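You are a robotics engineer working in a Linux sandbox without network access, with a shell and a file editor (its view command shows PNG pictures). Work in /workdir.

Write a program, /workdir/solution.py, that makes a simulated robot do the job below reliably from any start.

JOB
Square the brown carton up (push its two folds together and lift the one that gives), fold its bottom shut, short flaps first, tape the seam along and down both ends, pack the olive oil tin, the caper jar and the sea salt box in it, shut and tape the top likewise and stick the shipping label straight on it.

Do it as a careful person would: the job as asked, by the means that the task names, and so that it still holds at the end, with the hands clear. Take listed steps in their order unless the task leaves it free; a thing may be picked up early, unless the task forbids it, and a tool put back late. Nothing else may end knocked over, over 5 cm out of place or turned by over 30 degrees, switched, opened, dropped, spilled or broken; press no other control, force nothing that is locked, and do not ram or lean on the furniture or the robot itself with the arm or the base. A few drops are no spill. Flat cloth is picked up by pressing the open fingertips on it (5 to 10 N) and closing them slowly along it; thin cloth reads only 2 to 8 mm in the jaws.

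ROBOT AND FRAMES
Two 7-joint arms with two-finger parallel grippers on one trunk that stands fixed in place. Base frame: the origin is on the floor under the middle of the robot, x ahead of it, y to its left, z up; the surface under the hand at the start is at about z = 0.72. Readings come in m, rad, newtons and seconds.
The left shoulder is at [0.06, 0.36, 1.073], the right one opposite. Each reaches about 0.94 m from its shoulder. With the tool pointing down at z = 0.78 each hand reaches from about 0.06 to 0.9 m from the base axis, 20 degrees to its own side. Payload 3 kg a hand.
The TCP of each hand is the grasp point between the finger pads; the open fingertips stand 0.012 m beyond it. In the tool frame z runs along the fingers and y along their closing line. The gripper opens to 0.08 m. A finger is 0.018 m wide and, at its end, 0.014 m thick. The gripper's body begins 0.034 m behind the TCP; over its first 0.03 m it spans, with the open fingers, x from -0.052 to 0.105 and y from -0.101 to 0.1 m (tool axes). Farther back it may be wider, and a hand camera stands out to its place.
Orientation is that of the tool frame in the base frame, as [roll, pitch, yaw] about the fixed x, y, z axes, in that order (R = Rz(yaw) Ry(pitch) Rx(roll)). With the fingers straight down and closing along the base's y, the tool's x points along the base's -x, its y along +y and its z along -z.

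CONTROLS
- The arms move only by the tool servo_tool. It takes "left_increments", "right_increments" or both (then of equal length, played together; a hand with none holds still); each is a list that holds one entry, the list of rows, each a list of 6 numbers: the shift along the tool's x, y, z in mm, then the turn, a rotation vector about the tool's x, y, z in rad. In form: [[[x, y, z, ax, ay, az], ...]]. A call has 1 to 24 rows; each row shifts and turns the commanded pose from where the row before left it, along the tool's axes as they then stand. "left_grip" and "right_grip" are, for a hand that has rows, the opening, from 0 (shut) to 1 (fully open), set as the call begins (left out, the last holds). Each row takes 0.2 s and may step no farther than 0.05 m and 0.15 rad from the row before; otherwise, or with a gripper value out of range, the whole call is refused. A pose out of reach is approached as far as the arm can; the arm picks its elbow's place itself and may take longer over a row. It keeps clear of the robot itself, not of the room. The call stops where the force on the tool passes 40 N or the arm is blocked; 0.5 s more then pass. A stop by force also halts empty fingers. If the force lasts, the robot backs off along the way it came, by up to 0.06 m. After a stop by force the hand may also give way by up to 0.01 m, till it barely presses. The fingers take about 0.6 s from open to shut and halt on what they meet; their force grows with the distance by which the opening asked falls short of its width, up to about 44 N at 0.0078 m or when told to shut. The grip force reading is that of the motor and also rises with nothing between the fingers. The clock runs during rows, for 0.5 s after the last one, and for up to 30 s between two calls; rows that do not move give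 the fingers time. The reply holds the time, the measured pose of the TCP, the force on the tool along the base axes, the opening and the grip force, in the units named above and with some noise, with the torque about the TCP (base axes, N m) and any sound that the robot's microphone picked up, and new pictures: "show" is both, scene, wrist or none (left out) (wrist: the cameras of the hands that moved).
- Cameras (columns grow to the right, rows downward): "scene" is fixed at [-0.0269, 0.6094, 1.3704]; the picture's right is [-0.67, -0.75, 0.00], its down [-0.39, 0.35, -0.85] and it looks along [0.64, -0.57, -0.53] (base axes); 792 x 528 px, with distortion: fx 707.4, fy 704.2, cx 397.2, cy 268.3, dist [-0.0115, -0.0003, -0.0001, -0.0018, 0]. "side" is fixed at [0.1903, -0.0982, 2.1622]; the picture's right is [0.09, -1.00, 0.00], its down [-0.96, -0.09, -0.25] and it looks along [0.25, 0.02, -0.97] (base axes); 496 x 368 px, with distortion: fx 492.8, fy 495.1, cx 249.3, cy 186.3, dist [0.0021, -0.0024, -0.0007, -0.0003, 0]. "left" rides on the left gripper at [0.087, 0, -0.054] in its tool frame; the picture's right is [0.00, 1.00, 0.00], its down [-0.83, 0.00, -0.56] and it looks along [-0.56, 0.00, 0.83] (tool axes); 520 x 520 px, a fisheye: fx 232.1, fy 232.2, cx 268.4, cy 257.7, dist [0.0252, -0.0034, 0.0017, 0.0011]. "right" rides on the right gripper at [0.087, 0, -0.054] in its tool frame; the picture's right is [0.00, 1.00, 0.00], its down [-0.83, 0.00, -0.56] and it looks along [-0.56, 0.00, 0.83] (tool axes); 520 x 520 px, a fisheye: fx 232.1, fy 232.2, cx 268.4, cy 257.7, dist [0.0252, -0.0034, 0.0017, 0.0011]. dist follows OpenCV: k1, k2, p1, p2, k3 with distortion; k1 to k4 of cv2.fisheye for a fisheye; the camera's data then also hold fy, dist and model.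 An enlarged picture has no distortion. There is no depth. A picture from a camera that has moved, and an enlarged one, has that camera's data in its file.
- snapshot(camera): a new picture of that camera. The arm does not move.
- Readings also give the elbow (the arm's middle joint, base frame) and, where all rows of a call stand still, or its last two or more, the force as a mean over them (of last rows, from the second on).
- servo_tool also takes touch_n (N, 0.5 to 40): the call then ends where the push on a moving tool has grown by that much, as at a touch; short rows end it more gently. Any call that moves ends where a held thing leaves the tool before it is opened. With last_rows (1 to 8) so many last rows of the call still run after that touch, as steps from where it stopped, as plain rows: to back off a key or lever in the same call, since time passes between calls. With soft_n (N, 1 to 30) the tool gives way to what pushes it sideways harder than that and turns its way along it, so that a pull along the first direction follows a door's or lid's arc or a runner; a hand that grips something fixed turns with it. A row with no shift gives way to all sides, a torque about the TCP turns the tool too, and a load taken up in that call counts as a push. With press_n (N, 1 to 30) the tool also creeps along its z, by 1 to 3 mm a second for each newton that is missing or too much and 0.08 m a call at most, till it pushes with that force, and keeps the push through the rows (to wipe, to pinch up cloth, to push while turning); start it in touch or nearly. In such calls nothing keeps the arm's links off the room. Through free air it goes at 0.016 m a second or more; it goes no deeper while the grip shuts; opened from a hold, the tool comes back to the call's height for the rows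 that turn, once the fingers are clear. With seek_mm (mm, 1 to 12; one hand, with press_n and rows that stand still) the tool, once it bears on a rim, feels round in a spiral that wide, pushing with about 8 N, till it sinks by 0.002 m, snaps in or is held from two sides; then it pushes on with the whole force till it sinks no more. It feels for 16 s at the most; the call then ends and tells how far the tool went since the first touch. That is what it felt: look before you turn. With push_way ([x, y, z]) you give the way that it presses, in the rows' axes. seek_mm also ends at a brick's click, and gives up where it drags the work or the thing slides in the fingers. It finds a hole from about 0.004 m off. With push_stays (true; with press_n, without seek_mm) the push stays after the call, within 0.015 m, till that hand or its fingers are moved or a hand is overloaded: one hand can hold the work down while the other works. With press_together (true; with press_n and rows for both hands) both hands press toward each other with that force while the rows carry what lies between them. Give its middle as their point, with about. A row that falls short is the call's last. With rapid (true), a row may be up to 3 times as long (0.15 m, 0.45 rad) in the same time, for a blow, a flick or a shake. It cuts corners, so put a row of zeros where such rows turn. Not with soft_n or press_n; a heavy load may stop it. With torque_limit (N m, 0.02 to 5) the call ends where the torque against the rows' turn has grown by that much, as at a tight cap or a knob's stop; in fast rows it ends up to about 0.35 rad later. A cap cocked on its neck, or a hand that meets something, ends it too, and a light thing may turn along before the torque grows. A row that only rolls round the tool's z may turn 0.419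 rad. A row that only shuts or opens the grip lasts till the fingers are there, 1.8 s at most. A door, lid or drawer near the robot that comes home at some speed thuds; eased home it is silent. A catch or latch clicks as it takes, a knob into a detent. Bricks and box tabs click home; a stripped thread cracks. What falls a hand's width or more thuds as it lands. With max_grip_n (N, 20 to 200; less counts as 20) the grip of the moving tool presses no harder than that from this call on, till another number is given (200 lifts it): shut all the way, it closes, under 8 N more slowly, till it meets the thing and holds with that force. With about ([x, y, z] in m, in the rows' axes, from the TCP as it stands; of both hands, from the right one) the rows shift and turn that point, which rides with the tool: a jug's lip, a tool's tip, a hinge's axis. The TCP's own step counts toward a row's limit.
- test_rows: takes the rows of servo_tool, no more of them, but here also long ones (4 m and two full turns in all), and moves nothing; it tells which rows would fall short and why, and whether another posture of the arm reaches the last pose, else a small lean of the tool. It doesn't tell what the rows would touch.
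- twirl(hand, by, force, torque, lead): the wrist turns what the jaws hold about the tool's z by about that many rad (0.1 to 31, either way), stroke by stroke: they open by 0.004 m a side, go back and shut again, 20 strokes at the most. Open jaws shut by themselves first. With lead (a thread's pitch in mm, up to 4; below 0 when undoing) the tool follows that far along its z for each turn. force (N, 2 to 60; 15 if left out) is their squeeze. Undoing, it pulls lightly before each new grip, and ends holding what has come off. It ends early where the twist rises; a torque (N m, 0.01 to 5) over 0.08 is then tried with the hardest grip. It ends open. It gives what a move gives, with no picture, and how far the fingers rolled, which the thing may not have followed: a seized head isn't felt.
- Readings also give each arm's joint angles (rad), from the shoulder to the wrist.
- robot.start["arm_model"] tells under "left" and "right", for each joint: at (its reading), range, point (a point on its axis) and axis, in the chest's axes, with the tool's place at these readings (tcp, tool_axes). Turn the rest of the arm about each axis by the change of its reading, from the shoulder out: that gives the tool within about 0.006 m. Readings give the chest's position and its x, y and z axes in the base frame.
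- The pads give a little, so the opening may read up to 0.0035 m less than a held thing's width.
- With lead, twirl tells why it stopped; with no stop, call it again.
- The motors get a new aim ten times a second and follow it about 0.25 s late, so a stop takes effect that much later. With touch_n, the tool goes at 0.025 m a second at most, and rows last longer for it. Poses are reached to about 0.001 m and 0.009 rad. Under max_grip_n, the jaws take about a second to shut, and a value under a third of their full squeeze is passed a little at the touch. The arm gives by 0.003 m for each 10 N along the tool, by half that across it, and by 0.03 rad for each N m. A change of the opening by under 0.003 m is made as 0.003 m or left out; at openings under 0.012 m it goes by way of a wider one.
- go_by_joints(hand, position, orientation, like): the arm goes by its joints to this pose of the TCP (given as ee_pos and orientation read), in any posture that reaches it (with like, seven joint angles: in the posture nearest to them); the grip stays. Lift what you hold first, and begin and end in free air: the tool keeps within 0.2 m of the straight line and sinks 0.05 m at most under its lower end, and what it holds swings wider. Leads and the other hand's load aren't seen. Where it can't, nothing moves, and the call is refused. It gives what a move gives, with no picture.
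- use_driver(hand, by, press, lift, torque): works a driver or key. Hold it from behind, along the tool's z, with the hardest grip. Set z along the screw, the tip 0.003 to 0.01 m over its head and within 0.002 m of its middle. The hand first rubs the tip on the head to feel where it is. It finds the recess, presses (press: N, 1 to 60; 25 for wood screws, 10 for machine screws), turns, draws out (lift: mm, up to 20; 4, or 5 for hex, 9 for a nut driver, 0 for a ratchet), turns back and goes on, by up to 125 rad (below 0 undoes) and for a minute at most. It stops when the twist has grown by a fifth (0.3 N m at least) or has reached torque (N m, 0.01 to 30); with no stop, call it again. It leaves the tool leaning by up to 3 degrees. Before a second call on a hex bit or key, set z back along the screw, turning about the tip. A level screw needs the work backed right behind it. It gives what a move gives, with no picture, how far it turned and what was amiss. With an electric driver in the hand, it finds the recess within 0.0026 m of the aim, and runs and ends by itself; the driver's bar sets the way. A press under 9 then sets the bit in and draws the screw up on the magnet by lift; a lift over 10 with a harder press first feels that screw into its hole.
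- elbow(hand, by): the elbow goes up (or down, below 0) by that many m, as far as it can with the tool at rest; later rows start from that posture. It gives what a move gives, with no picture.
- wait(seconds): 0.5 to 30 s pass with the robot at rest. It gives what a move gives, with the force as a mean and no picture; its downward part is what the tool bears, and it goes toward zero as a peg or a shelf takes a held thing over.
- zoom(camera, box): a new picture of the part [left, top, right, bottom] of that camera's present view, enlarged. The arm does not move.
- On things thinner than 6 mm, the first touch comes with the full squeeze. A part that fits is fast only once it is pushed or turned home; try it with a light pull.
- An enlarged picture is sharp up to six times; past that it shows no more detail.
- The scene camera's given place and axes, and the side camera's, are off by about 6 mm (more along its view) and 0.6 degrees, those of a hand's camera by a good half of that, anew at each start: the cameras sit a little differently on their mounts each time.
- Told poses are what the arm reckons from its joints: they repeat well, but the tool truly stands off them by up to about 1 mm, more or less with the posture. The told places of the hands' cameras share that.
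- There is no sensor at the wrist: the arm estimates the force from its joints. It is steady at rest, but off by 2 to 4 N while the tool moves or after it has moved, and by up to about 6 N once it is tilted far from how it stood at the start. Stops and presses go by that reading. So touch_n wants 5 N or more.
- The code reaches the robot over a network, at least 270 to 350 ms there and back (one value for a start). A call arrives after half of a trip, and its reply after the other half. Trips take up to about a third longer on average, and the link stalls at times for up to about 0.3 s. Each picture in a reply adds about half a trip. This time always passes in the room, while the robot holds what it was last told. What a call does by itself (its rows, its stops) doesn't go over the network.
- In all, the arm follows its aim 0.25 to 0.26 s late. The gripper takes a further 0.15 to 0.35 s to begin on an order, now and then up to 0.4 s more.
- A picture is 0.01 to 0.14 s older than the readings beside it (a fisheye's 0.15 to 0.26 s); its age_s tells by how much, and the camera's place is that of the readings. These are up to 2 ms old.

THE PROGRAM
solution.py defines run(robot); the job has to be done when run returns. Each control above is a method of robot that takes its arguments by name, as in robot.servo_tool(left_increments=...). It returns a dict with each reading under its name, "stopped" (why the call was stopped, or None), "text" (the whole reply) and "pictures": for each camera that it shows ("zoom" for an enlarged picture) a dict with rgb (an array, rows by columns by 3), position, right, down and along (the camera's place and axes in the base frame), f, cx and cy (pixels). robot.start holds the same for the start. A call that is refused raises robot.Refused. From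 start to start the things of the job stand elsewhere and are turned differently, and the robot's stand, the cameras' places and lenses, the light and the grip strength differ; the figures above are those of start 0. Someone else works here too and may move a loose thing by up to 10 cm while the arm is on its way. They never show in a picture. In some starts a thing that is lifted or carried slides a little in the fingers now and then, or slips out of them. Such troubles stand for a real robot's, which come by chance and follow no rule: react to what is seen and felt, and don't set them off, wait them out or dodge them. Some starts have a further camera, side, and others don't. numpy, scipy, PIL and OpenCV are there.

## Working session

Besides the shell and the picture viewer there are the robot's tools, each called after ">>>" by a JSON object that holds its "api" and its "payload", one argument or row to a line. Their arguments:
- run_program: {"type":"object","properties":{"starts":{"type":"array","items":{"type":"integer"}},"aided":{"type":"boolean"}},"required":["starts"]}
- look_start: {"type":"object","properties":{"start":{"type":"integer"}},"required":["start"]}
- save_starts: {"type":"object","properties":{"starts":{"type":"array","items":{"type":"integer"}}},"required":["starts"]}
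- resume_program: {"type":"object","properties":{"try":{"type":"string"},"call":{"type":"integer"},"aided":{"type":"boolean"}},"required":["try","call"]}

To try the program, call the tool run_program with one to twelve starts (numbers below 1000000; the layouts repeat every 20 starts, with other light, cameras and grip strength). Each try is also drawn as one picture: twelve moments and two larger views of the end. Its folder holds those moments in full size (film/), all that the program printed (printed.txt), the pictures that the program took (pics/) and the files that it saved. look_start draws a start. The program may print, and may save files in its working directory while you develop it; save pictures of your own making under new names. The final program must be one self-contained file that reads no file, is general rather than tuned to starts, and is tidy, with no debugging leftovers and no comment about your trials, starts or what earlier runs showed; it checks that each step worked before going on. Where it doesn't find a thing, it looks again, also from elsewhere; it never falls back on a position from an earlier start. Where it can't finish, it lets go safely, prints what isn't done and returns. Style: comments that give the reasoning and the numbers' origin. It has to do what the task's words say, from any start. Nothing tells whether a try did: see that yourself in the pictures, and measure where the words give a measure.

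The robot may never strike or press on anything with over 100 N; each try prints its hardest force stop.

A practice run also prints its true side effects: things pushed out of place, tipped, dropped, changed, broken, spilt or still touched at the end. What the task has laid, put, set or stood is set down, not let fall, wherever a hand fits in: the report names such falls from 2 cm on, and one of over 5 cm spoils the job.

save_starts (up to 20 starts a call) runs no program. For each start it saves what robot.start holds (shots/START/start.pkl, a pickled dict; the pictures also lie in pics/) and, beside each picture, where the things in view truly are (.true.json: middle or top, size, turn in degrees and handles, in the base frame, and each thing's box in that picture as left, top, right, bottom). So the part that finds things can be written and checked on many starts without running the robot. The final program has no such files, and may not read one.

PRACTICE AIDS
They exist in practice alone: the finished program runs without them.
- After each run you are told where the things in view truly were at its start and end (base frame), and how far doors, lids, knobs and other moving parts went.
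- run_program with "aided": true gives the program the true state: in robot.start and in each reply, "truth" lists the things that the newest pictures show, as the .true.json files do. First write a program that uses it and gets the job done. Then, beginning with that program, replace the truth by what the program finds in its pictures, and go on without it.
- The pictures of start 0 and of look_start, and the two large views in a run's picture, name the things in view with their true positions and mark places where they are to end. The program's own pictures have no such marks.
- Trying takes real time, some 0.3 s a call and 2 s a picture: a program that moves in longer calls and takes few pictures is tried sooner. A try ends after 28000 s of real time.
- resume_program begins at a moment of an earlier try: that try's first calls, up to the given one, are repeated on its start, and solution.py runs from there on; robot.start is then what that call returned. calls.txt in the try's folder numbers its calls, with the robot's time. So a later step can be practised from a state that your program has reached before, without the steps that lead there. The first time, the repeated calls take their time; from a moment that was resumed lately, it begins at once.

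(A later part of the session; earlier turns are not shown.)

View /tmp/a.jpg

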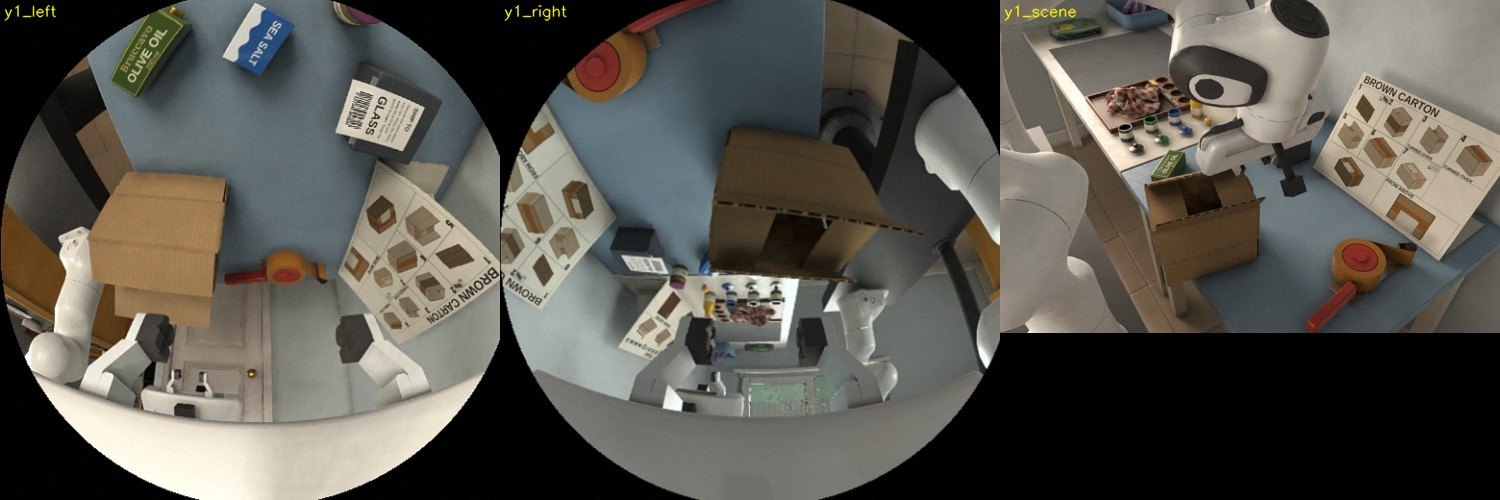

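```bash
cd /workdir/dev; ls -d ../runs/074_* ../runs/075_* | tr '\n' ' '; for r in 074 076; do for d in ../runs/${r}_start*; do echo "== $d"; sed -n '/^\[5\]/,/^\[6\]\|TROUBLE/p' $d/log.txt | grep -E "see|tape \(" | head -2 | cut -c1-150; done; done 2>/dev/null | head -90
```

```text
../runs/074_start0 ../runs/074_start10 ../runs/074_start11 ../runs/074_start12 ../runs/074_start14 ../runs/074_start15 ../runs/074_start2 ../runs/074_start3 ../runs/074_start4 ../runs/074_start7 ../runs/074_start8 ../runs/074_start9 ../runs/075_start2 ../runs/075_start3 ../runs/075_start4 == ../runs/074_start0
  #131 see (453,-132,41.8) d(-6,0) (2,90,90,90,90) a0.71 e(0.3,-1.4,0.0)max2.7 dyaw-0.2 kbf=90 fbf=90 ftf=4 lbf=90 lw=89 rbf=90
  #176 see (454,-133,42.5) d(1,-1) (2,90,90,90,90) a0.69 e(-0.4,-1.0,0.0)max1.6 dyaw-0.5 kbf=90 fbf=90 lbf=90 lw=89 rbf=90
== ../runs/074_start10
== ../runs/074_start11
  #117 see (476,-206,37.0) d(6,-1) (2,90,90,90,90) a0.85 e(-1.4,-0.0,0.0)max1.6 dyaw-0.0 kbf=90 fbf=90 ftf=5 lbf=90 lw=88 rbf=90
  #162 see (479,-207,37.6) d(3,-1) (2,90,90,90,90) a0.71 e(-0.8,0.1,0.0)max1.2 dyaw0.6 kbf=90 fbf=90 lbf=90 lw=88 rbf=90
== ../runs/074_start12
  #138 see (465,-178,40.1) d(-7,2) (2,90,90,90,90) a0.77 e(-0.4,-0.3,0.0)max0.9 dyaw0.1 kbf=90 fbf=90 ftf=4 lbf=90 lw=89 rbf=90
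  #183 see (463,-179,40.6) d(-2,-1) (1,90,90,90,90) a0.70 e(-0.5,-0.0,0.0)max1.5 dyaw0.6 kbf=90 fbf=90 lbf=90 lw=88 rbf=90
== ../runs/074_start14
  #116 see (481,-209,39.5) d(9,-4) (2,90,90,90,90) a0.86 e(-2.2,0.1,0.0)max2.6 dyaw-0.5 kbf=90 fbf=90 ftf=5 lbf=90 lw=88 rbf=90
  #161 see (482,-210,40.7) d(0,-1) (2,90,90,90,90) a0.67 e(-1.5,0.2,0.0)max2.0 dyaw0.7 kbf=90 fbf=90 lbf=90 lw=88 rbf=90
== ../runs/074_start15
  #102 see (516,-214,34.7) d(10,-9) (2,90,90,90,90) a0.86 e(1.4,0.9,0.0)max1.7 dyaw-0.3 kbf=90 fbf=89 lbf=90 lw=88 rbf=90
== ../runs/074_start2
  #116 see (499,-176,36.4) d(2,-9) (2,90,90,90,90) a0.86 e(-1.1,1.9,0.0)max2.8 dyaw0.4 kbf=90 fbf=90 ftf=4 lbf=90 lw=88 rbf=90
== ../runs/074_start3
  #136 see (468,-211,37.8) d(-0,-8) (2,90,90,90,90) a0.80 e(-1.4,1.4,0.0)max2.7 dyaw0.8 kbf=90 fbf=90 ftf=4 lbf=90 lw=89 rbf=90
  #181 see (472,-213,38.9) d(4,-3) (1,90,90,90,90) a0.63 e(-0.1,1.0,0.0)max2.9 dyaw0.9 kbf=90 fbf=90 lbf=90 lw=88 rbf=90
== ../runs/074_start4
  #116 see (444,-133,42.6) d(-5,4) (1,90,90,90,90) a0.78 e(0.9,0.9,0.0)max2.4 dyaw-0.4 kbf=90 fbf=90 ftf=5 lbf=90 lw=89 rbf=90
  #160 see (445,-135,42.8) d(1,-2) (1,90,90,90,90) a0.70 e(-0.2,1.2,0.0)max2.1 dyaw-0.2 kbf=90 fbf=90 lbf=90 lw=89 rbf=90
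== ../runs/074_start7
  #122 see (463,-204,37.5) d(-8,1) (1,90,90,90,90) a0.74 e(-0.7,0.3,0.0)max1.8 dyaw-0.5 kbf=90 fbf=90 ftf=4 lbf=90 lw=89 rbf=90
  #167 see (465,-205,38.2) d(2,-1) (1,90,90,90,90) a0.68 e(-0.4,0.6,0.0)max1.2 dyaw0.2 kbf=90 fbf=90 lbf=90 lw=89 rbf=90
== ../runs/074_start8
  #136 see (472,-171,39.3) d(0,8) (3,90,90,90,90) a0.78 e(-0.3,-0.3,0.0)max0.8 dyaw0.3 kbf=90 fbf=90 ftf=4 lbf=90 lw=87 rbf=90
  #181 see (473,-171,40.0) d(2,-1) (3,90,90,90,90) a0.66 e(-0.2,0.1,0.0)max0.8 dyaw-0.0 kbf=90 fbf=90 lbf=90 lw=87 rbf=90
== ../runs/074_start9
  #136 see (471,-196,38.6) d(1,8) (2,90,90,90,90) a0.81 e(-0.4,-0.7,0.0)max1.4 dyaw-0.4 kbf=90 fbf=90 ftf=5 lbf=90 lw=88 rbf=90
  #181 see (472,-196,39.2) d(1,-0) (2,90,90,90,90) a0.74 e(-1.2,1.2,0.0)max2.4 dyaw0.2 kbf=90 fbf=90 lbf=90 lw=88 rbf=90
== ../runs/076_start10
  #144 see (434,-116,48.5) d(8,-3) (2,90,90,90,90) a0.78 e(-0.0,0.0,0.0)max1.4 dyaw-0.5 kbf=90 ktf=3 fbf=90 lbf=90 lw=87 rbf=90
  #189 see (435,-118,49.6) d(1,-2) (3,90,90,90,90) a0.73 e(0.2,-1.1,0.0)max2.3 dyaw-0.4 kbf=90 fbf=90 lbf=90 lw=87 rbf=90
== ../runs/076_start11
  #116 see (472,-215,40.5) d(0,-9) (1,90,90,90,90) a0.82 e(-1.5,-0.0,0.0)max2.2 dyaw-0.5 kbf=85 fbf=70 ftf=3 lbf=89 lw=89 rbf=89
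  #163 see (482,-199,42.5) d(10,15) (-1,90,90,90,90) a0.06 e(50.2,3.5,0.0)max155.9 dyaw-33.5 kbf=-35 fbf=53 lbf=90 lw=87 rbf=90
== ../runs/076_start12
  #125 see (471,-187,41.0) d(-1,-8) (1,90,90,90,90) a0.83 e(-0.9,0.0,0.0)max1.3 dyaw0.0 kbf=87 fbf=73 ftf=5 lbf=89 lw=89 rbf=90
  #172 see (462,-200,40.6) d(-9,-13) (2,90,90,90,90) a0.02 e(104.5,52.5,0.0)max215.1 dyaw-43.4 kbf=49 fbf=52 lbf=87 lw=90 rbf=87
== ../runs/076_start14
  #116 see (473,-216,39.4) d(0,-10) (1,90,90,90,90) a0.87 e(-2.3,-0.3,0.0)max2.7 dyaw0.4 kbf=85 fbf=70 ftf=4 lbf=89 lw=89 rbf=89
  #160 see (448,-243,29.9) d(-25,-27) (13,90,90,90,90) a0.05 e(86.3,62.9,0.0)max205.9 dyaw25.9 kbf=46 fbf=39 lbf=88 lw=87 rbf=89
== ../runs/076_start15
  #102 see (513,-211,34.9) d(8,-5) (1,90,90,90,90) a0.75 e(0.8,1.0,0.0)max1.7 dyaw-0.1 kbf=85 fbf=70 ftf=3 lbf=89 lw=88 rbf=90
== ../runs/076_start16
  #122 see (472,-216,40.0) d(0,-10) (1,90,90,90,90) a0.81 e(-3.1,-1.3,0.0)max3.8 dyaw-0.0 kbf=86 fbf=71 ftf=4 lbf=89 lw=89 rbf=90
== ../runs/076_start17
  #122 see (475,-216,39.6) d(1,-10) (1,90,90,90,90) a0.83 e(-0.8,-0.8,0.0)max1.7 dyaw-0.4 kbf=90 fbf=90 ftf=3 lbf=90 lw=89 rbf=90
  #167 see (475,-216,41.0) d(-1,0) (2,90,90,90,90) a0.72 e(-1.3,-0.6,0.0)max1.9 dyaw0.0 kbf=90 fbf=90 lbf=90 lw=89 rbf=90
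== ../runs/076_start18
  #139 see (472,-215,39.4) d(1,-11) (1,90,90,90,90) a0.80 e(-0.3,-0.5,0.0)max1.1 dyaw0.4 kbf=90 fbf=90 ftf=3 lbf=90 lw=89 rbf=90
  #184 see (473,-217,40.3) d(1,-2) (2,90,90,90,90) a0.70 e(-0.6,-1.1,0.0)max1.4 dyaw0.3 kbf=90 fbf=90 lbf=90 lw=88 rbf=90
== ../runs/076_start19
  #122 see (508,-250,33.5) d(5,-8) (2,90,90,90,90) a0.79 e(-1.3,0.7,0.0)max1.6 dyaw-0.5 kbf=84 fbf=70 ftf=3 lbf=89 lw=88 rbf=89
  #169 see (537,-256,31.9) d(30,-5) (4,90,90,90,90) a0.01 e(106.5,28.9,696.0)max704.7 dyaw32.9 
== ../runs/076_start2
  #131 see (489,-182,38.3) d(0,-10) (1,90,90,90,90) a0.71 e(-1.2,1.9,0.0)max2.7 dyaw0.3 kbf=85 fbf=70 ftf=3 lbf=89 lw=89 rbf=90
  #178 see (478,-171,35.5) d(-12,11) (3,90,90,90,90) a0.04 e(92.7,-15.8,48.0)max164.3 dyaw35.5 kbf=47 fbf=44 lbf=86 lw=90 rbf=87
== ../runs/076_start4
  #116 see (456,-140,44.3) d(7,-3) (1,90,90,90,90) a0.86 e(-0.6,1.2,0.0)max1.9 dyaw-0.7 kbf=90 fbf=90 ftf=3 lbf=90 lw=89 rbf=90
== ../runs/076_start8
  #137 see (470,-190,41.4) d(-4,-10) (2,90,90,90,90) a0.81 e(-0.9,0.7,0.0)max1.9 dyaw-0.6 kbf=90 fbf=90 lbf=90 lw=88 rbf=90
```

```bash
cd /workdir/dev; cat t22.py; echo ------; cat aik.py; ./Q 74 8 150 160 L | cut -c1-110; ./Q 74 8 150 160 R | cut -c1-110; ./G 74 8 | cut -c1-200
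```

```text
import aik,glob,numpy as np,itertools
S={}; exec(''.join(open(f).read() for f in sorted(glob.glob('src/[a-e]_*.py'))),S); globals().update(S)
def near(h,pose,q0,w=(1,1,3,1,1,1,1)):
    q,E,m=aik.sols(h,*pose,240)
    if not len(q): return None
    return q[(np.abs(q-q0)*w).sum(1).argmin()]
def hold(box,z,sw,ln,x=-0.04): return touching(box.axes @ rot(Z, -sw) @ rot(Y, -ln) @ frame(-Z, X), box.at(x, 0, BOARD + z), Z, OPEN)
gunpts=dots(GUN_BODY,0.01)
r=ROLLER_R
for sw,ln in ((48,36),(56,36),(62,36),(56,30),(62,30),(68,36),(68,30)):
  print(sw,ln,end=': ')
  for st in ((473,-181,39.1),(472,-206,38.4),(500,-169,35.2),(425,-114,47.8),(479,-281,32)):
    res=[]
    for rim in (RIM_UPENDED,RIM_UPRIGHT):
        box=Place(st[0]/1e3,st[1]/1e3,st[2],rim); L=hold(box,-0.008,sw,ln); ql=near('left',L,np.array([1,.5,0,1.9,-1.3,.6,-1.2]))
        gs=[]
        for spot in ((END+0.024,0.02,-22),(END+r+0.012,-0.04,-25),(END,r,-20)):
            qr=near('right',holding(gun_at(box,*spot),GUN_GRASP),np.array([.2,1,.2,1,1.1,2.1,1.5]))
            gs.append(aik.gap(ql,qr)[0] if qr is not None else -9)
        o,A=gun_at(box,0.05,r-0.004,-5); P=np.vstack([o+gunpts@A.T,hand_dots([holding((o,A),GUN_GRASP)],0.022)]); H=hand_dots([L])
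        g=np.linalg.norm(P[:,None]-H[None],axis=2).min()
        res.append(f'{min(gs)*1000:.0f}/{g*1000:.0f}')
    print(res,'q6=%.1f q5=%.1f'%(ql[5],ql[4]),end=' ')
  print()
------
"""analytic IK (all postures) + capsule model, physical Franka conventions inside; q in reading conventions outside"""
from kin import *
print=builtins.print
SH={'right':A(0.06,-0.36,1.073),'left':A(0.06,0.36,1.073)}
def nrm(v): return v/np.linalg.norm(v,axis=-1,keepdims=True)
def dot(a,b): return (a*b).sum(-1)
def ang(a,b,ax): return np.arctan2(dot(np.cross(a,b),ax),dot(a,b))
LIM=ARM['right'].lim
L1=np.hypot(.316,.0825); L2=np.hypot(.384,.0825); B1=np.arctan2(.0825,.316); B2=np.arctan2(.0825,.384)
def sols(h,p,R,n=90):
    sg=1 if h=='right' else -1; lim=ARM[h].lim
    q7=np.linspace(lim[6,0],lim[6,1],n); z=R[:,2]; S=SH[h]
    th=-sg*q7
    x6=(-R[:,0])*np.cos(th)[:,None]+np.cross(z,-R[:,0])*np.sin(th)[:,None]   # from wrist point to flange axis
    Pw=p-0.207*z-0.088*x6; a6=np.cross(x6,z)
    d=np.linalg.norm(Pw-S,axis=1); u=(Pw-S)/d[:,None]
    with np.errstate(invalid='ignore'):
        gw=np.arccos((d*d+L2*L2-L1*L1)/(2*d*L2)); gs=np.arccos((d*d+L1*L1-L2*L2)/(2*d*L1))
        g=gw+B2; up_=u-a6*dot(u,a6)[:,None]; m=np.linalg.norm(up_,axis=1); up_/=m[:,None]; e=np.arccos(np.cos(g)/m)
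    out=[]
    for s in (1,-1):
        a5=up_*np.cos(e)[:,None]+s*np.cross(a6,up_)*np.sin(e)[:,None]
        v=-nrm(a5-u*dot(a5,u)[:,None]); a4=np.cross(v,u)
        t=gs+B1; a3=u*np.cos(t)[:,None]+v*np.sin(t)[:,None]; El=S+L1*(u*np.cos(gs)[:,None]+v*np.sin(gs)[:,None])
        q4=t+g; q6=ang(a5,np.broadcast_to(z,a5.shape),a6); q6=(q6+1.8)%(2*np.pi)-1.8; q5=ang(a4,a6,a5)
        for s2 in (1,-1):
            q2=s2*np.arccos(a3[:,2]); q1=np.arctan2(s2*a3[:,1],s2*a3[:,0]); a2=np.c_[-np.sin(q1),np.cos(q1),0*q1]; q3=ang(a2,a4,a3)
            q=np.c_[sg*q1,q2,sg*q3,q4,sg*q5,q6,q7]; out.append(np.c_[q,El])
    o=np.vstack(out); o=o[~np.isnan(o).any(1)]
    mg=np.minimum(o[:,:7]-lim[:,0],lim[:,1]-o[:,:7]).min(1)
    return o[mg>0,:7],o[mg>0,7:],mg[mg>0]
def caps(h,q):
    p,R,P,W=ARM[h].fk(q); sg=1 if h=='right' else -1; S=SH[h]; a3=sg*W[2]; a4=W[3]; a5=sg*W[4]; a6=W[5]; z=R[:,2]; w=P[4]; E=P[3]; x,y=R[:,0],R[:,1]
    f=p-0.207*z; bl=unit(-x+y) 
    return dict(base=(S-Z*0.3,S-Z*0.1,.075),sh=(S-W[1]*.06,S+W[1]*.06,.06),upper=(S+a3*.1,S+a3*.25,.06),elbow=(E-a4*.06,E+a4*.06,.06),fore=(w-a5*.33,w-a5*.22,.06),
      strut=(w-a5*.2+a6*.07,w-a5*.05+a6*.085,.028),cheek=(w-a6*.0,w+a6*.075,.055),l6=(f-z*.035,f+z*.09,.048),
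      hand=(p-z*.07-y*.075,p-z*.07+y*.075,.035),cam=(p+x*.087-z*.054,p+x*.035-z*.115,.02))
def segd(a,b,c,d):
    t=np.linspace(0,1,12)[:,None]; P=a+(b-a)*t; v=d-c; s=np.clip((P-c)@v/(v@v),0,1)[:,None]; return np.linalg.norm(P-c-s*v,axis=1).min()
def gap(ql,qr):
    Lc,Rc=caps('left',ql),caps('right',qr)
    return min((segd(*a[:2],*b[:2])-a[2]-b[2],i+'/'+j) for i,a in Lc.items() for j,b in Rc.items())
def selfgap(h,q):
    c=caps(h,q); return min((segd(*c[i][:2],*c[j][:2])-c[i][2]-c[j][2],i+'/'+j) for i in ('cheek','l6','hand','cam') for j in ('base','sh','upper'))
def best(h,p,R):
    q,E,m=sols(h,p,R)
    if not len(q): return None,-1
    i=np.argmax(E[:,2]+np.minimum(m,0.25)*0.5-0.002*np.abs(q[:,[0,2,4]]).sum(1)); return q[i],m[i]
if __name__=='__main__':
    for h in ARM:
        a=ARM[h]; p,R=a.fk(a.at)[:2]; q,E,m=sols(h,p,R,400); i=np.abs(q-a.at).sum(1).argmin(); print(q[i],a.at,len(q))
        q0=np.array([.3,.5,.4,2.2,.9,1.3,-.5]); p,R=a.fk(q0)[:2]; q,E,m=sols(h,p,R,400); i=np.abs(q-q0).sum(1).argmin(); print(q[i])
150 352 servo (433,-204,909) F(2,-3,15) o79.8 q(1.0,0.5,0.0,1.9,-1.3,0.6,-1.2)
151 355 servo (433,-204,909) F(2,-3,15) o79.8 q(1.0,0.5,0.0,1.9,-1.3,0.6,-1.2)
152 357 servo (432,-204,909) F(1,-3,13) o79.8 q(1.0,0.5,0.0,1.9,-1.3,0.6,-1.2)
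153 360 servo (432,-204,908) F(0,-3,13) o79.8 q(1.0,0.5,0.0,1.9,-1.3,0.6,-1.2)
154 365 servo (432,-204,909) F(1,-3,13) o79.8 q(1.0,0.5,0.0,1.9,-1.3,0.6,-1.2)
155 369 servo (432,-204,908) F(1,-3,13) o79.8 q(1.0,0.5,0.0,1.9,-1.3,0.6,-1.2)
156 371 servo (432,-194,949) F(0,-0,-0) o80.2 q(1.0,0.4,0.1,2.0,-1.2,0.6,-1.3)
157 377 servo (364,-49,990) F(0,-0,2) o80.2 q(0.8,-0.1,0.0,2.6,-0.9,0.0,0.5)
158 379 servo (432,-123,925) F(2,-0,1) o80.2 q(1.0,0.3,-0.2,2.3,-0.7,-0.1,0.6)
159 382 servo (433,-123,909) F(4,2,14) o79.8 q(1.1,0.4,-0.3,2.3,-0.7,-0.2,0.7)
160 387 servo (433,-124,909) F(4,1,14) o79.8 q(1.1,0.4,-0.3,2.3,-0.7,-0.2,0.7)
150 352 servo (631,-145,1164) F(1,-1,-4) o22.0 q(0.5,0.7,-0.8,1.2,1.4,2.4,1.1)
151 355 servo (660,-19,1060) F(2,-1,-4) o22.0 q(0.4,1.0,-0.3,0.8,1.3,2.1,1.5)
152 357 servo (654,-22,1000) F(2,-0,-5) o22.0 q(0.3,1.0,-0.2,0.9,1.2,2.1,1.4)
153 360 servo (640,-34,1001) F(7,4,-6) o22.4 q(0.4,0.9,-0.2,1.1,1.2,2.0,1.3)
154 365 servo (600,-68,1076) F(1,0,-6) o22.0 q(0.4,0.6,-0.2,1.4,1.1,2.0,1.1)
155 369 servo (548,-110,1077) F(4,2,6) o22.0 q(0.4,0.4,-0.3,1.7,1.0,1.9,0.9)
156 371 servo (549,-111,1077) F(3,-0,4) o22.0 q(0.4,0.4,-0.3,1.7,1.0,1.9,0.9)
157 377 servo (548,-111,1077) F(2,-1,5) o22.0 q(0.4,0.4,-0.3,1.7,1.0,1.9,0.9)
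158 379 servo (548,-111,1077) F(2,-0,4) o22.0 q(0.4,0.4,-0.3,1.7,1.0,1.9,0.9)
159 382 servo (548,-111,1077) F(2,-1,4) o22.0 q(0.4,0.4,-0.3,1.7,1.0,1.9,0.9)
160 387 servo (403,-230,1081) F(4,1,10) o22.0 q(0.3,-0.1,-0.4,2.4,0.9,1.8,0.3)
== 074_start8
[1] #8
  #30 moved caper jar (472,142,753)->(724,137,753) yaw-36.0 tilt0
[5] #118
  gun lifted handle (-16.8,0.0,-0.3) centre (83.5,17.6,-0.1) ff30 o22.0
  #152 servo the right upper arm leant on something, up to 21 N
  gun after handle (-15.7,1.2,-1.4) centre (84.4,17.2,0.5) ff30 o22.0
  tape (1.000,0.068,0.066) v180l
[9] #236
  refit v244l None  a0.30 d1.2
packing the olive oil tin: the olive oil tin has been moved
  TROUBLE1 #244 <lambda>:2116 pack:1659 take:1604
  #280 moved olive oil tin (334,145,740)->(427,-73,747) yaw50.0 tilt0
[10] #281
  #290 servo stopped in row 7 (left hand): the force on the tool changed by as much as was asked; the commanded pose now lies on the row's line, as far along as the tool got
packing the caper jar: a finger met something at the caper jar
  #324 moved caper jar (724,137,753)->(366,-144,788) yaw-58.0 tilt33
[11] #325
  #346 moved sea salt box (615,115,740)->(415,-84,787) yaw51.0 tilt0
[13] #360
  #366 servo stops so far: 1, the hardest at 45 N | stopped in row 19 (left hand): the force on the tool passed its limit at 45 N (the readings are from after the stop); the commanded pose is now the 
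folding the short top flaps: stopped in row 19 (left hand): the force on the tool passed its limit at 45 N (the readings are from after the stop); the commanded pose is now the measured one
  TROUBLE3 #366 fold_top_short:1891 move:354
  #370 servo stops so far: 1, the hardest at 45 N
  #372 go_by stops so far: 1, the hardest at 45 N
  REFUSED go_by_joints was refused: it found no way there; nothing moved
  #396 servo left hand out of reach, approached as far as the arm can: row 6 (row 6: the arm would meet the other arm; short by 0.034 m and 0.035 rad) | stops so far: 1, the hardest at 45 N
folding the short top flaps: a pose was out of reach
  TROUBLE4 #396 fold_top_short:1894 see_carton:1496 views_round:1458 ease:389 go:365 move:354
  REFUSED go_by_joints was refused: it found no way there; nothing moved
  TROUBLE5 #400 find_carton:1507 views_round:1458 ease:389 go:365 move:354
  REFUSED go_by_joints was refused: it found no way there; nothing moved
FAILED #407 Trouble('folding the short top flaps failed 4 times')
run:2266 do:1417
```

```bash
cd /workdir/dev; ./G 76 4 8 10 15 16 17 18 | grep -v "FORCE left (-\?[0-9],-\?[0-9],[23][0-9])" | cut -c1-230
```

```text
== 076_start4
[5] #98
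  #125 servo the right forearm leant on something, up to 42 N | hardest press of base, trunk or arm so far: 42 N | stops so far: 1 | stopped in row 2 (right hand): the arm was blocked (forearm on some
shutting and taping the bottom: stopped in row 2 (right hand): the arm was blocked (forearm on something outside); the commanded pose is now the measured one
  TROUBLE1 #125 shut_and_tape:2051 take_gun:1968 move:354
  #129 servo the right forearm leant on something, up to 12 N | hardest press of base, trunk or arm so far: 42 N | stops so far: 1
  #130 servo hardest press of base, trunk or arm so far: 42 N | stops so far: 1
  #133 go_by hardest press of base, trunk or arm so far: 42 N | stops so far: 1
  #167 servo hardest press of base, trunk or arm so far: 42 N | stops so far: 1 | stopped in row 5 (right hand): the held thing left the tool; the commanded pose is now the measured one
shutting and taping the bottom: stopped in row 5 (right hand): the held thing left the tool; the commanded pose is now the measured one
  gun lifted handle (-15.0,0.4,0.3) centre (85.4,17.4,-1.0) ff21 o22.0
  #225 servo right hand out of reach, approached as far as the arm can: row 13 (row 13: the arm would meet the robot's body; short by 0.004 m and 0.017 rad) | the right upper arm leant on something, u
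  #225 FORCE right (35,-10,1)
  gun after handle (-13.6,6.2,1.9) centre (88.5,13.7,-0.6) ff22 o24.0
shutting and taping the bottom: a pose was out of reach
  TROUBLE3 #226 shut_and_tape:2052 roll_tape:2260 roll_tape:2029 move:354
  #230 servo the right upper arm leant on something, up to 35 N | hardest press of base, trunk or arm so far: 42 N | stops so far: 1
  #231 servo heard: snap | hardest press of base, trunk or arm so far: 42 N | stops so far: 1
  #255 moved red tape gun (591,-368,749)->(598,-405,749) yaw7.0 tilt0
  #282 servo the right upper arm leant on something, up to 38 N | hardest press of base, trunk or arm so far: 42 N | stops so far: 2, the hardest at 46 N | stopped in row 2 (right hand): the force on 
  #283 servo the right upper arm leant on something, up to 12 N | hardest press of base, trunk or arm so far: 42 N | stops so far: 2, the hardest at 46 N | stopped in row 6 (right hand): the force on 
  #284 servo the right upper arm leant on something, up to 7 N | heard: snap | hardest press of base, trunk or arm so far: 42 N | stops so far: 2, the hardest at 46 N
  #285 servo hardest press of base, trunk or arm so far: 42 N | stops so far: 2, the hardest at 46 N
FAILED #287 Trouble('shutting and taping the bottom failed 4 times')
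run:2281 do:1421
== 076_start8
[1] #8
  #30 moved caper jar (472,142,753)->(725,137,753) yaw-36.0 tilt0
[4] #92
moving it to where it is taped: the carton seems to have been moved
  TROUBLE1 #95 shift_to_station:1854 hover:1538 check_carton:2244 check_carton:1534
[5] #119
  gun lifted handle (-15.1,0.1,-0.6) centre (85.4,16.9,-0.6) ff30 o22.0
  #152 servo the right upper arm leant on something, up to 27 N | stops so far: 1, the hardest at 52 N | stopped in row 6 (left hand): the force on the tool passed its limit at 52 N (the readings are 
  gun after handle (-14.9,0.2,0.3) centre (85.5,16.9,0.1) ff30 o22.0
shutting and taping the bottom: stopped in row 6 (left hand): the force on the tool passed its limit at 52 N (the readings are from after the stop) (hand on the other arm); the commanded pose is now t
  TROUBLE2 #153 shut_and_tape:2052 roll_tape:2260 roll_tape:2009 go:365 move:354
  #157 servo the right upper arm leant on something, up to 15 N | stops so far: 1, the hardest at 52 N
  #158 servo stops so far: 1, the hardest at 52 N
  #165 go_by stops so far: 1, the hardest at 52 N
  #218 servo heard: snap | stops so far: 1, the hardest at 52 N
  tape (1.000,0.068,0.066) v232l
[9] #288
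  #311 moved olive oil tin (334,145,740)->(425,-71,747) yaw50.0 tilt0
[10] #312
  #334 moved caper jar (725,137,753)->(360,-147,760) yaw-61.0 tilt0
[11] #335
  #356 moved sea salt box (615,115,740)->(407,-85,787) yaw50.0 tilt0
[14] #390
  #408 servo stops so far: 2, the hardest at 52 N | stopped in row 8 (left hand): the force on the tool passed its limit at 44 N (the readings are from after the stop); the commanded pose is now the m
shutting and taping the top: stopped in row 8 (left hand): the force on the tool passed its limit at 44 N (the readings are from after the stop); the commanded pose is now the measured one
  TROUBLE3 #408 shut_and_tape:2045 fold_long:1946 move:354
  #418 moved olive oil tin (424,-71,747)->(423,-79,747) yaw51.0 tilt0
  #418 moved caper jar (359,-147,760)->(357,-155,760) yaw-64.0 tilt0
  #418 moved sea salt box (406,-84,787)->(405,-93,787) yaw50.0 tilt0
  #439 FORCE left (-13,-5,28)
  #443 moved olive oil tin (423,-79,747)->(430,-79,747) yaw50.0 tilt0
  #443 moved caper jar (357,-155,760)->(364,-155,760) yaw-64.0 tilt0
  #443 moved sea salt box (405,-93,787)->(412,-93,787) yaw50.0 tilt0
  #471 FORCE right (1,0,29)
  #472 servo stops so far: 3, the hardest at 52 N | stopped in row 4 (right hand): the force on the tool passed its limit at 43 N (the readings are from after the stop); the commanded pose is now the 
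shutting and taping the top: stopped in row 4 (right hand): the force on the tool passed its limit at 43 N (the readings are from after the stop); the commanded pose is now the measured one
  TROUBLE4 #473 shut_and_tape:2052 roll_tape:2260 roll_tape:2029 move:354
  #477 servo the right upper arm leant on something, up to 7 N | heard: snap | stops so far: 3, the hardest at 52 N
  #488 moved olive oil tin (431,-79,747)->(322,-247,747) yaw64.0 tilt0
  #488 moved caper jar (364,-155,760)->(276,-337,760) yaw-51.0 tilt0
  #488 moved sea salt box (413,-93,787)->(308,-264,787) yaw64.0 tilt0
  #507 servo left hand out of reach, approached as far as the arm can: row 1 (row 1: the arm would meet the other arm; short by 0.004 m and 0.105 rad) | stops so far: 3, the hardest at 52 N
shutting and taping the top: a pose was out of reach
  TROUBLE5 #507 shut_and_tape:2045 fold_long:1944 go:365 move:354
  TROUBLE6 #516 find_carton:1512 views_round:1460 rise:379 move:354
FAILED #522 Trouble('shutting and taping the top failed 4 times')
run:2281 do:1421
== 076_start10
[1] #8
  #31 moved olive oil tin (323,198,740)->(323,248,740) yaw-15.0 tilt0
  #49 moved sea salt box (532,127,740)->(639,148,740) yaw71.0 tilt0
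  #69 FORCE left (4,27,2)
[5] #126
  gun lifted handle (-15.1,0.3,-0.1) centre (84.8,17.0,-0.4) ff33 o22.1
  gun after handle (-15.8,0.2,-0.8) centre (85.2,16.9,0.3) ff33 o22.1
  tape (1.000,0.062,0.064) v188l
[9] #244
  REFUSED go_by_joints was refused: it found no way there; nothing moved
  #246 servo left hand out of reach, approached as far as the arm can: row 14 (row 14: joint 2, 4 at its end (1 is at the shoulder); short by 0.018 m and 0.035 rad)
  #266 moved olive oil tin (323,248,740)->(407,-70,747) yaw-129.0 tilt3
[10] #267
  #289 moved caper jar (515,251,753)->(352,-145,760) yaw10.0 tilt0
[11] #290
  #311 moved sea salt box (639,148,740)->(399,-84,786) yaw52.0 tilt3
[14] #345
  #367 moved olive oil tin (407,-71,746)->(407,-81,746) yaw-131.0 tilt3
  #367 moved caper jar (352,-146,760)->(354,-158,760) yaw8.0 tilt0
  #367 moved sea salt box (398,-85,786)->(398,-94,786) yaw50.0 tilt3
  #408 servo stops so far: 1, the hardest at 94 N | stopped in row 9 (right hand): the force on the tool passed its limit at 94 N (the readings are from after the stop); the commanded pose is now the 
shutting and taping the top: stopped in row 9 (right hand): the force on the tool passed its limit at 94 N (the readings are from after the stop); the commanded pose is now the measured one
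  TROUBLE1 #408 shut_and_tape:2054 put_gun:1992 move:354
  #412 servo stops so far: 1, the hardest at 94 N
  #415 servo stops so far: 2, the hardest at 94 N | stopped in row 2 (right hand): the force on the tool changed by as much as was asked; the commanded pose now lies on the row's line, as far along as
  #416 servo heard: thud | stops so far: 3, the hardest at 94 N | stopped in row 4 (right hand): the arm was blocked (arm near the robot's body); the commanded pose is now the measured one
FAILED #416 Trouble("stopped in row 4 (right hand): the arm was blocked (arm near the robot's body); the commanded pose is now the measured one")
run:2281 do:1420 let_go:2268 let_go:1430 set_down:1448 grip:373 move:354
== 076_start15
[5] #84
  gun lifted handle (-15.4,-0.7,-1.5) centre (84.6,16.7,-1.3) ff45 o22.0
  #118 servo the right upper arm leant on something, up to 39 N | hardest press of base, trunk or arm so far: 37 N | stops so far: 1 | stopped in row 4 (left hand): the arm was blocked (hand on someth
  gun after handle (-17.3,0.3,0.7) centre (83.6,17.6,0.5) ff45 o22.0
shutting and taping the bottom: stopped in row 4 (left hand): the arm was blocked (hand on something outside); the commanded pose is now the measured one
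  TROUBLE1 #119 shut_and_tape:2052 roll_tape:2260 roll_tape:2013 move:354
  #123 servo hardest press of base, trunk or arm so far: 37 N | stops so far: 1
  #131 go_by hardest press of base, trunk or arm so far: 37 N | stops so far: 1
  #185 servo heard: snap | hardest press of base, trunk or arm so far: 37 N | stops so far: 1
  tape (1.000,0.064,0.066) v199l
[7] #224
  #247 moved sea salt box (836,61,740)->(793,146,740) yaw-130.0 tilt0
[9] #273
  #294 moved olive oil tin (543,179,740)->(522,-179,747) yaw-147.0 tilt3
[10] #295
  #303 moved caper jar (679,97,753)->(665,30,753) yaw155.0 tilt0
  refit v303l None  a0.00 d0.0
packing the caper jar: the caper jar has been moved
  TROUBLE2 #303 <lambda>:2130 pack:1674 take:1609
  #338 moved caper jar (665,30,753)->(445,-230,760) yaw114.0 tilt0
[11] #339
  #360 moved sea salt box (793,146,740)->(508,-187,786) yaw-145.0 tilt3
[14] #394
  #416 moved olive oil tin (522,-178,746)->(522,-188,746) yaw-148.0 tilt3
  #416 moved caper jar (445,-230,760)->(448,-243,760) yaw113.0 tilt0
  #416 moved sea salt box (508,-187,786)->(508,-196,786) yaw-146.0 tilt3
  #458 servo the right wrist leant on something, up to 38 N | hardest press of base, trunk or arm so far: 38 N | stops so far: 2 | stopped in row 12 (right hand): the arm was blocked (hand on somethin
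  #459 servo the right wrist leant on something, up to 4 N | hardest press of base, trunk or arm so far: 38 N | stops so far: 2
  #463 moved olive oil tin (522,-188,746)->(437,-278,746) yaw-146.0 tilt3
  #463 moved caper jar (448,-243,760)->(362,-335,760) yaw110.0 tilt0
  #463 moved sea salt box (508,-196,786)->(423,-287,786) yaw-146.0 tilt3
shutting and taping the top: the carton is not as expected
  TROUBLE3 #464 shut_and_tape:2057 see_carton:1503
  #474 moved red tape gun (620,-423,749)->(626,-427,749) yaw12.0 tilt0
  #495 servo left hand out of reach, approached as far as the arm can: row 23 (row 23: the arm would meet the other arm; short by 0.004 m and 0.105 rad) | hardest press of base, trunk or arm so far: 3
shutting and taping the top: a pose was out of reach
  TROUBLE4 #495 shut_and_tape:2045 fold_long:1944 go:365 move:354
FAILED #561 Trouble('shutting and taping the top failed 4 times')
run:2281 do:1421
== 076_start16
[1] #8
  #44 moved caper jar (521,-54,753)->(659,57,753) yaw-48.0 tilt0
  #50 FORCE right (-11,-23,4)
[5] #104
  gun lifted handle (-12.4,-1.6,-0.7) centre (87.5,16.0,-0.0) ff41 o21.8
  #154 servo stops so far: 1, the hardest at 45 N | stopped in row 4 (right hand): the force on the tool passed its limit at 45 N (the readings are from after the stop); the commanded pose is now the 
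  gun after handle (0.2,-18.2,11.6) centre (84.5,31.5,-12.9) ff41 o32.0
shutting and taping the bottom: stopped in row 4 (right hand): the force on the tool passed its limit at 45 N (the readings are from after the stop); the commanded pose is now the measured one
  TROUBLE1 #155 shut_and_tape:2052 roll_tape:2260 roll_tape:2035 move:354
  #159 servo stops so far: 1, the hardest at 45 N
  #163 servo stops so far: 1, the hardest at 45 N | stopped in row 7 (right hand): the force on the tool changed by as much as was asked; the commanded pose now lies on the row's line, as far along as
  #168 go_by stops so far: 1, the hardest at 45 N
  #196 moved red tape gun (559,-566,749)->(560,-578,749) yaw27.0 tilt0
  #217 servo the right upper arm leant on something, up to 41 N | hardest press of base, trunk or arm so far: 41 N | stops so far: 2, the hardest at 50 N | stopped in row 13 (right hand): the force on
  #222 servo the right upper arm leant on something, up to 9 N | hardest press of base, trunk or arm so far: 41 N | stops so far: 2, the hardest at 50 N
  #223 servo heard: snap | hardest press of base, trunk or arm so far: 41 N | stops so far: 2, the hardest at 50 N
  #224 servo hardest press of base, trunk or arm so far: 41 N | stops so far: 2, the hardest at 50 N
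  #230 go_by hardest press of base, trunk or arm so far: 41 N | stops so far: 2, the hardest at 50 N
  #254 servo hardest press of base, trunk or arm so far: 41 N | stops so far: 2, the hardest at 50 N | stopped in row 4 (right hand): the held thing left the tool; the commanded pose is now the measur
shutting and taping the bottom: stopped in row 4 (right hand): the held thing left the tool; the commanded pose is now the measured one
  TROUBLE3 #254 shut_and_tape:2051 take_gun:1973 move:354
  #279 moved red tape gun (557,-583,749)->(548,-603,749) yaw22.0 tilt0
  #300 servo right hand out of reach, approached as far as the arm can: row 16 (row 16: the arm would meet the robot's body; short by 0.003 m and 0.017 rad) | the right upper arm leant on something, u
FAILED #312 Trouble('shutting and taping the bottom failed 4 times')
run:2281 do:1421
== 076_start17
[1] #8
  #30 moved caper jar (539,-12,753)->(513,99,753) yaw19.0 tilt0
[5] #104
  gun lifted handle (-14.2,-0.1,-0.9) centre (86.2,16.8,-0.2) ff30 o22.1
  gun after handle (-14.6,0.4,-0.2) centre (86.5,16.9,-0.1) ff30 o22.1
  tape (1.000,0.064,0.066) v166l
[9] #222
  #245 moved olive oil tin (383,35,740)->(470,-158,747) yaw43.0 tilt0
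[10] #246
  #268 moved caper jar (513,99,753)->(401,-226,760) yaw-17.0 tilt0
[11] #269
  #292 moved sea salt box (648,44,740)->(458,-172,787) yaw42.0 tilt0
[14] #326
  #344 FORCE left (-16,-3,28)
  #348 moved olive oil tin (470,-159,747)->(474,-167,747) yaw43.0 tilt0
  #348 moved caper jar (402,-226,760)->(404,-234,760) yaw-18.0 tilt0
  #348 moved sea salt box (458,-172,787)->(461,-180,787) yaw42.0 tilt0
  #376 FORCE right (-7,0,34)
  #377 servo stops so far: 1, the hardest at 45 N | stopped in row 2 (right hand): the force on the tool passed its limit at 45 N (the readings are from after the stop); the commanded pose is now the 
shutting and taping the top: stopped in row 2 (right hand): the force on the tool passed its limit at 45 N (the readings are from after the stop); the commanded pose is now the measured one
  TROUBLE1 #378 shut_and_tape:2052 roll_tape:2260 roll_tape:2029 move:354
  #382 servo heard: snap | stops so far: 1, the hardest at 45 N
  #383 servo stops so far: 1, the hardest at 45 N
  #386 servo stops so far: 1, the hardest at 45 N | stopped in row 12 (right hand): the force on the tool changed by as much as was asked; the commanded pose now lies on the row's line, as far along a
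  #391 go_by stops so far: 1, the hardest at 45 N
  #393 moved olive oil tin (474,-167,747)->(311,-331,750) yaw32.0 tilt12
  #393 moved caper jar (405,-234,760)->(229,-387,747) yaw-27.0 tilt11
  #393 moved sea salt box (462,-180,787)->(289,-342,787) yaw32.0 tilt12
  #393 moved red tape gun (485,-504,749)->(497,-503,749) yaw10.0 tilt0
shutting and taping the top: the carton is nowhere to be seen
  TROUBLE2 #398 find_carton:1520
FAILED #423 Trouble('shutting and taping the top failed 4 times')
run:2281 do:1421
== 076_start18
[1] #8
  #44 moved olive oil tin (368,81,740)->(326,138,740) yaw61.0 tilt0
  #64 FORCE left (2,28,6)
  #64 FORCE right (-5,-28,1)
[5] #121
  gun lifted handle (-14.7,0.5,-0.3) centre (86.0,17.6,0.7) ff38 o22.1
  gun after handle (-15.1,0.6,0.5) centre (85.0,17.0,0.0) ff38 o22.1
  tape (1.000,0.066,0.064) v183l
[9] #239
  #262 moved olive oil tin (326,138,740)->(421,-92,746) yaw-128.0 tilt3
[10] #263
  #285 moved caper jar (513,87,753)->(365,-166,760) yaw30.0 tilt0
[11] #286
  #308 moved sea salt box (616,91,740)->(415,-105,786) yaw52.0 tilt3
[14] #342
  #364 moved olive oil tin (421,-92,746)->(423,-98,746) yaw-129.0 tilt3
  #364 moved caper jar (365,-166,760)->(368,-173,760) yaw30.0 tilt0
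  #364 moved sea salt box (414,-105,786)->(416,-112,786) yaw51.0 tilt3
  #377 servo stops so far: 1, the hardest at 40 N | stopped in row 2 (left hand): the force on the tool passed its limit at 40 N (the readings are from after the stop); the commanded pose is now the m
shutting and taping the top: stopped in row 2 (left hand): the force on the tool passed its limit at 40 N (the readings are from after the stop); the commanded pose is now the measured one
  TROUBLE1 #377 shut_and_tape:2051 take_gun:1973 move:354
  #381 servo stops so far: 1, the hardest at 40 N
  #389 go_by stops so far: 1, the hardest at 40 N
  #416 moved olive oil tin (425,-98,746)->(433,-98,746) yaw-129.0 tilt3
  #416 moved caper jar (370,-173,760)->(378,-173,760) yaw29.0 tilt0
  #416 moved sea salt box (418,-112,786)->(426,-112,786) yaw51.0 tilt3
  #451 servo heard: snap | stops so far: 1, the hardest at 40 N
  #463 moved olive oil tin (433,-98,746)->(405,-276,746) yaw-169.0 tilt3
  #463 moved caper jar (378,-173,760)->(305,-293,760) yaw-2.0 tilt0
  #463 moved sea salt box (426,-112,786)->(371,-295,785) yaw0.0 tilt3
shutting and taping the top: the carton is not as expected
  TROUBLE2 #464 shut_and_tape:2057 see_carton:1503
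  #478 moved red tape gun (481,-458,749)->(487,-454,749) yaw12.0 tilt0
  #501 moved olive oil tin (405,-276,746)->(384,-267,746) yaw-168.0 tilt3
  #501 moved caper jar (305,-293,760)->(284,-285,760) yaw-2.0 tilt0
  #501 moved sea salt box (371,-295,785)->(350,-286,785) yaw0.0 tilt3
  #527 servo right hand out of reach, approached as far as the arm can: row 4 (row 4: the arm would meet the robot's body; short by 0.005 m and 0.017 rad) | the right upper arm leant on something, up 
shutting and taping the top: a pose was out of reach
  TROUBLE3 #528 shut_and_tape:2052 roll_tape:2260 roll_tape:2026 move:354
  #535 servo stops so far: 1, the hardest at 40 N | stopped in row 12 (right hand): the force on the tool changed by as much as was asked; the commanded pose now lies on the row's line, as far along a
  #542 moved red tape gun (487,-454,749)->(478,-454,749) yaw12.0 tilt0
  #590 servo left hand out of reach, approached as far as the arm can: row 4 (row 4: joint 6, 7 at its end (1 is at the shoulder); short by 0.027 m and 0.0 rad) | stops so far: 1, the hardest at 40 N
FAILED #591 Trouble('shutting and taping the top failed 4 times')
run:2281 do:1421
```

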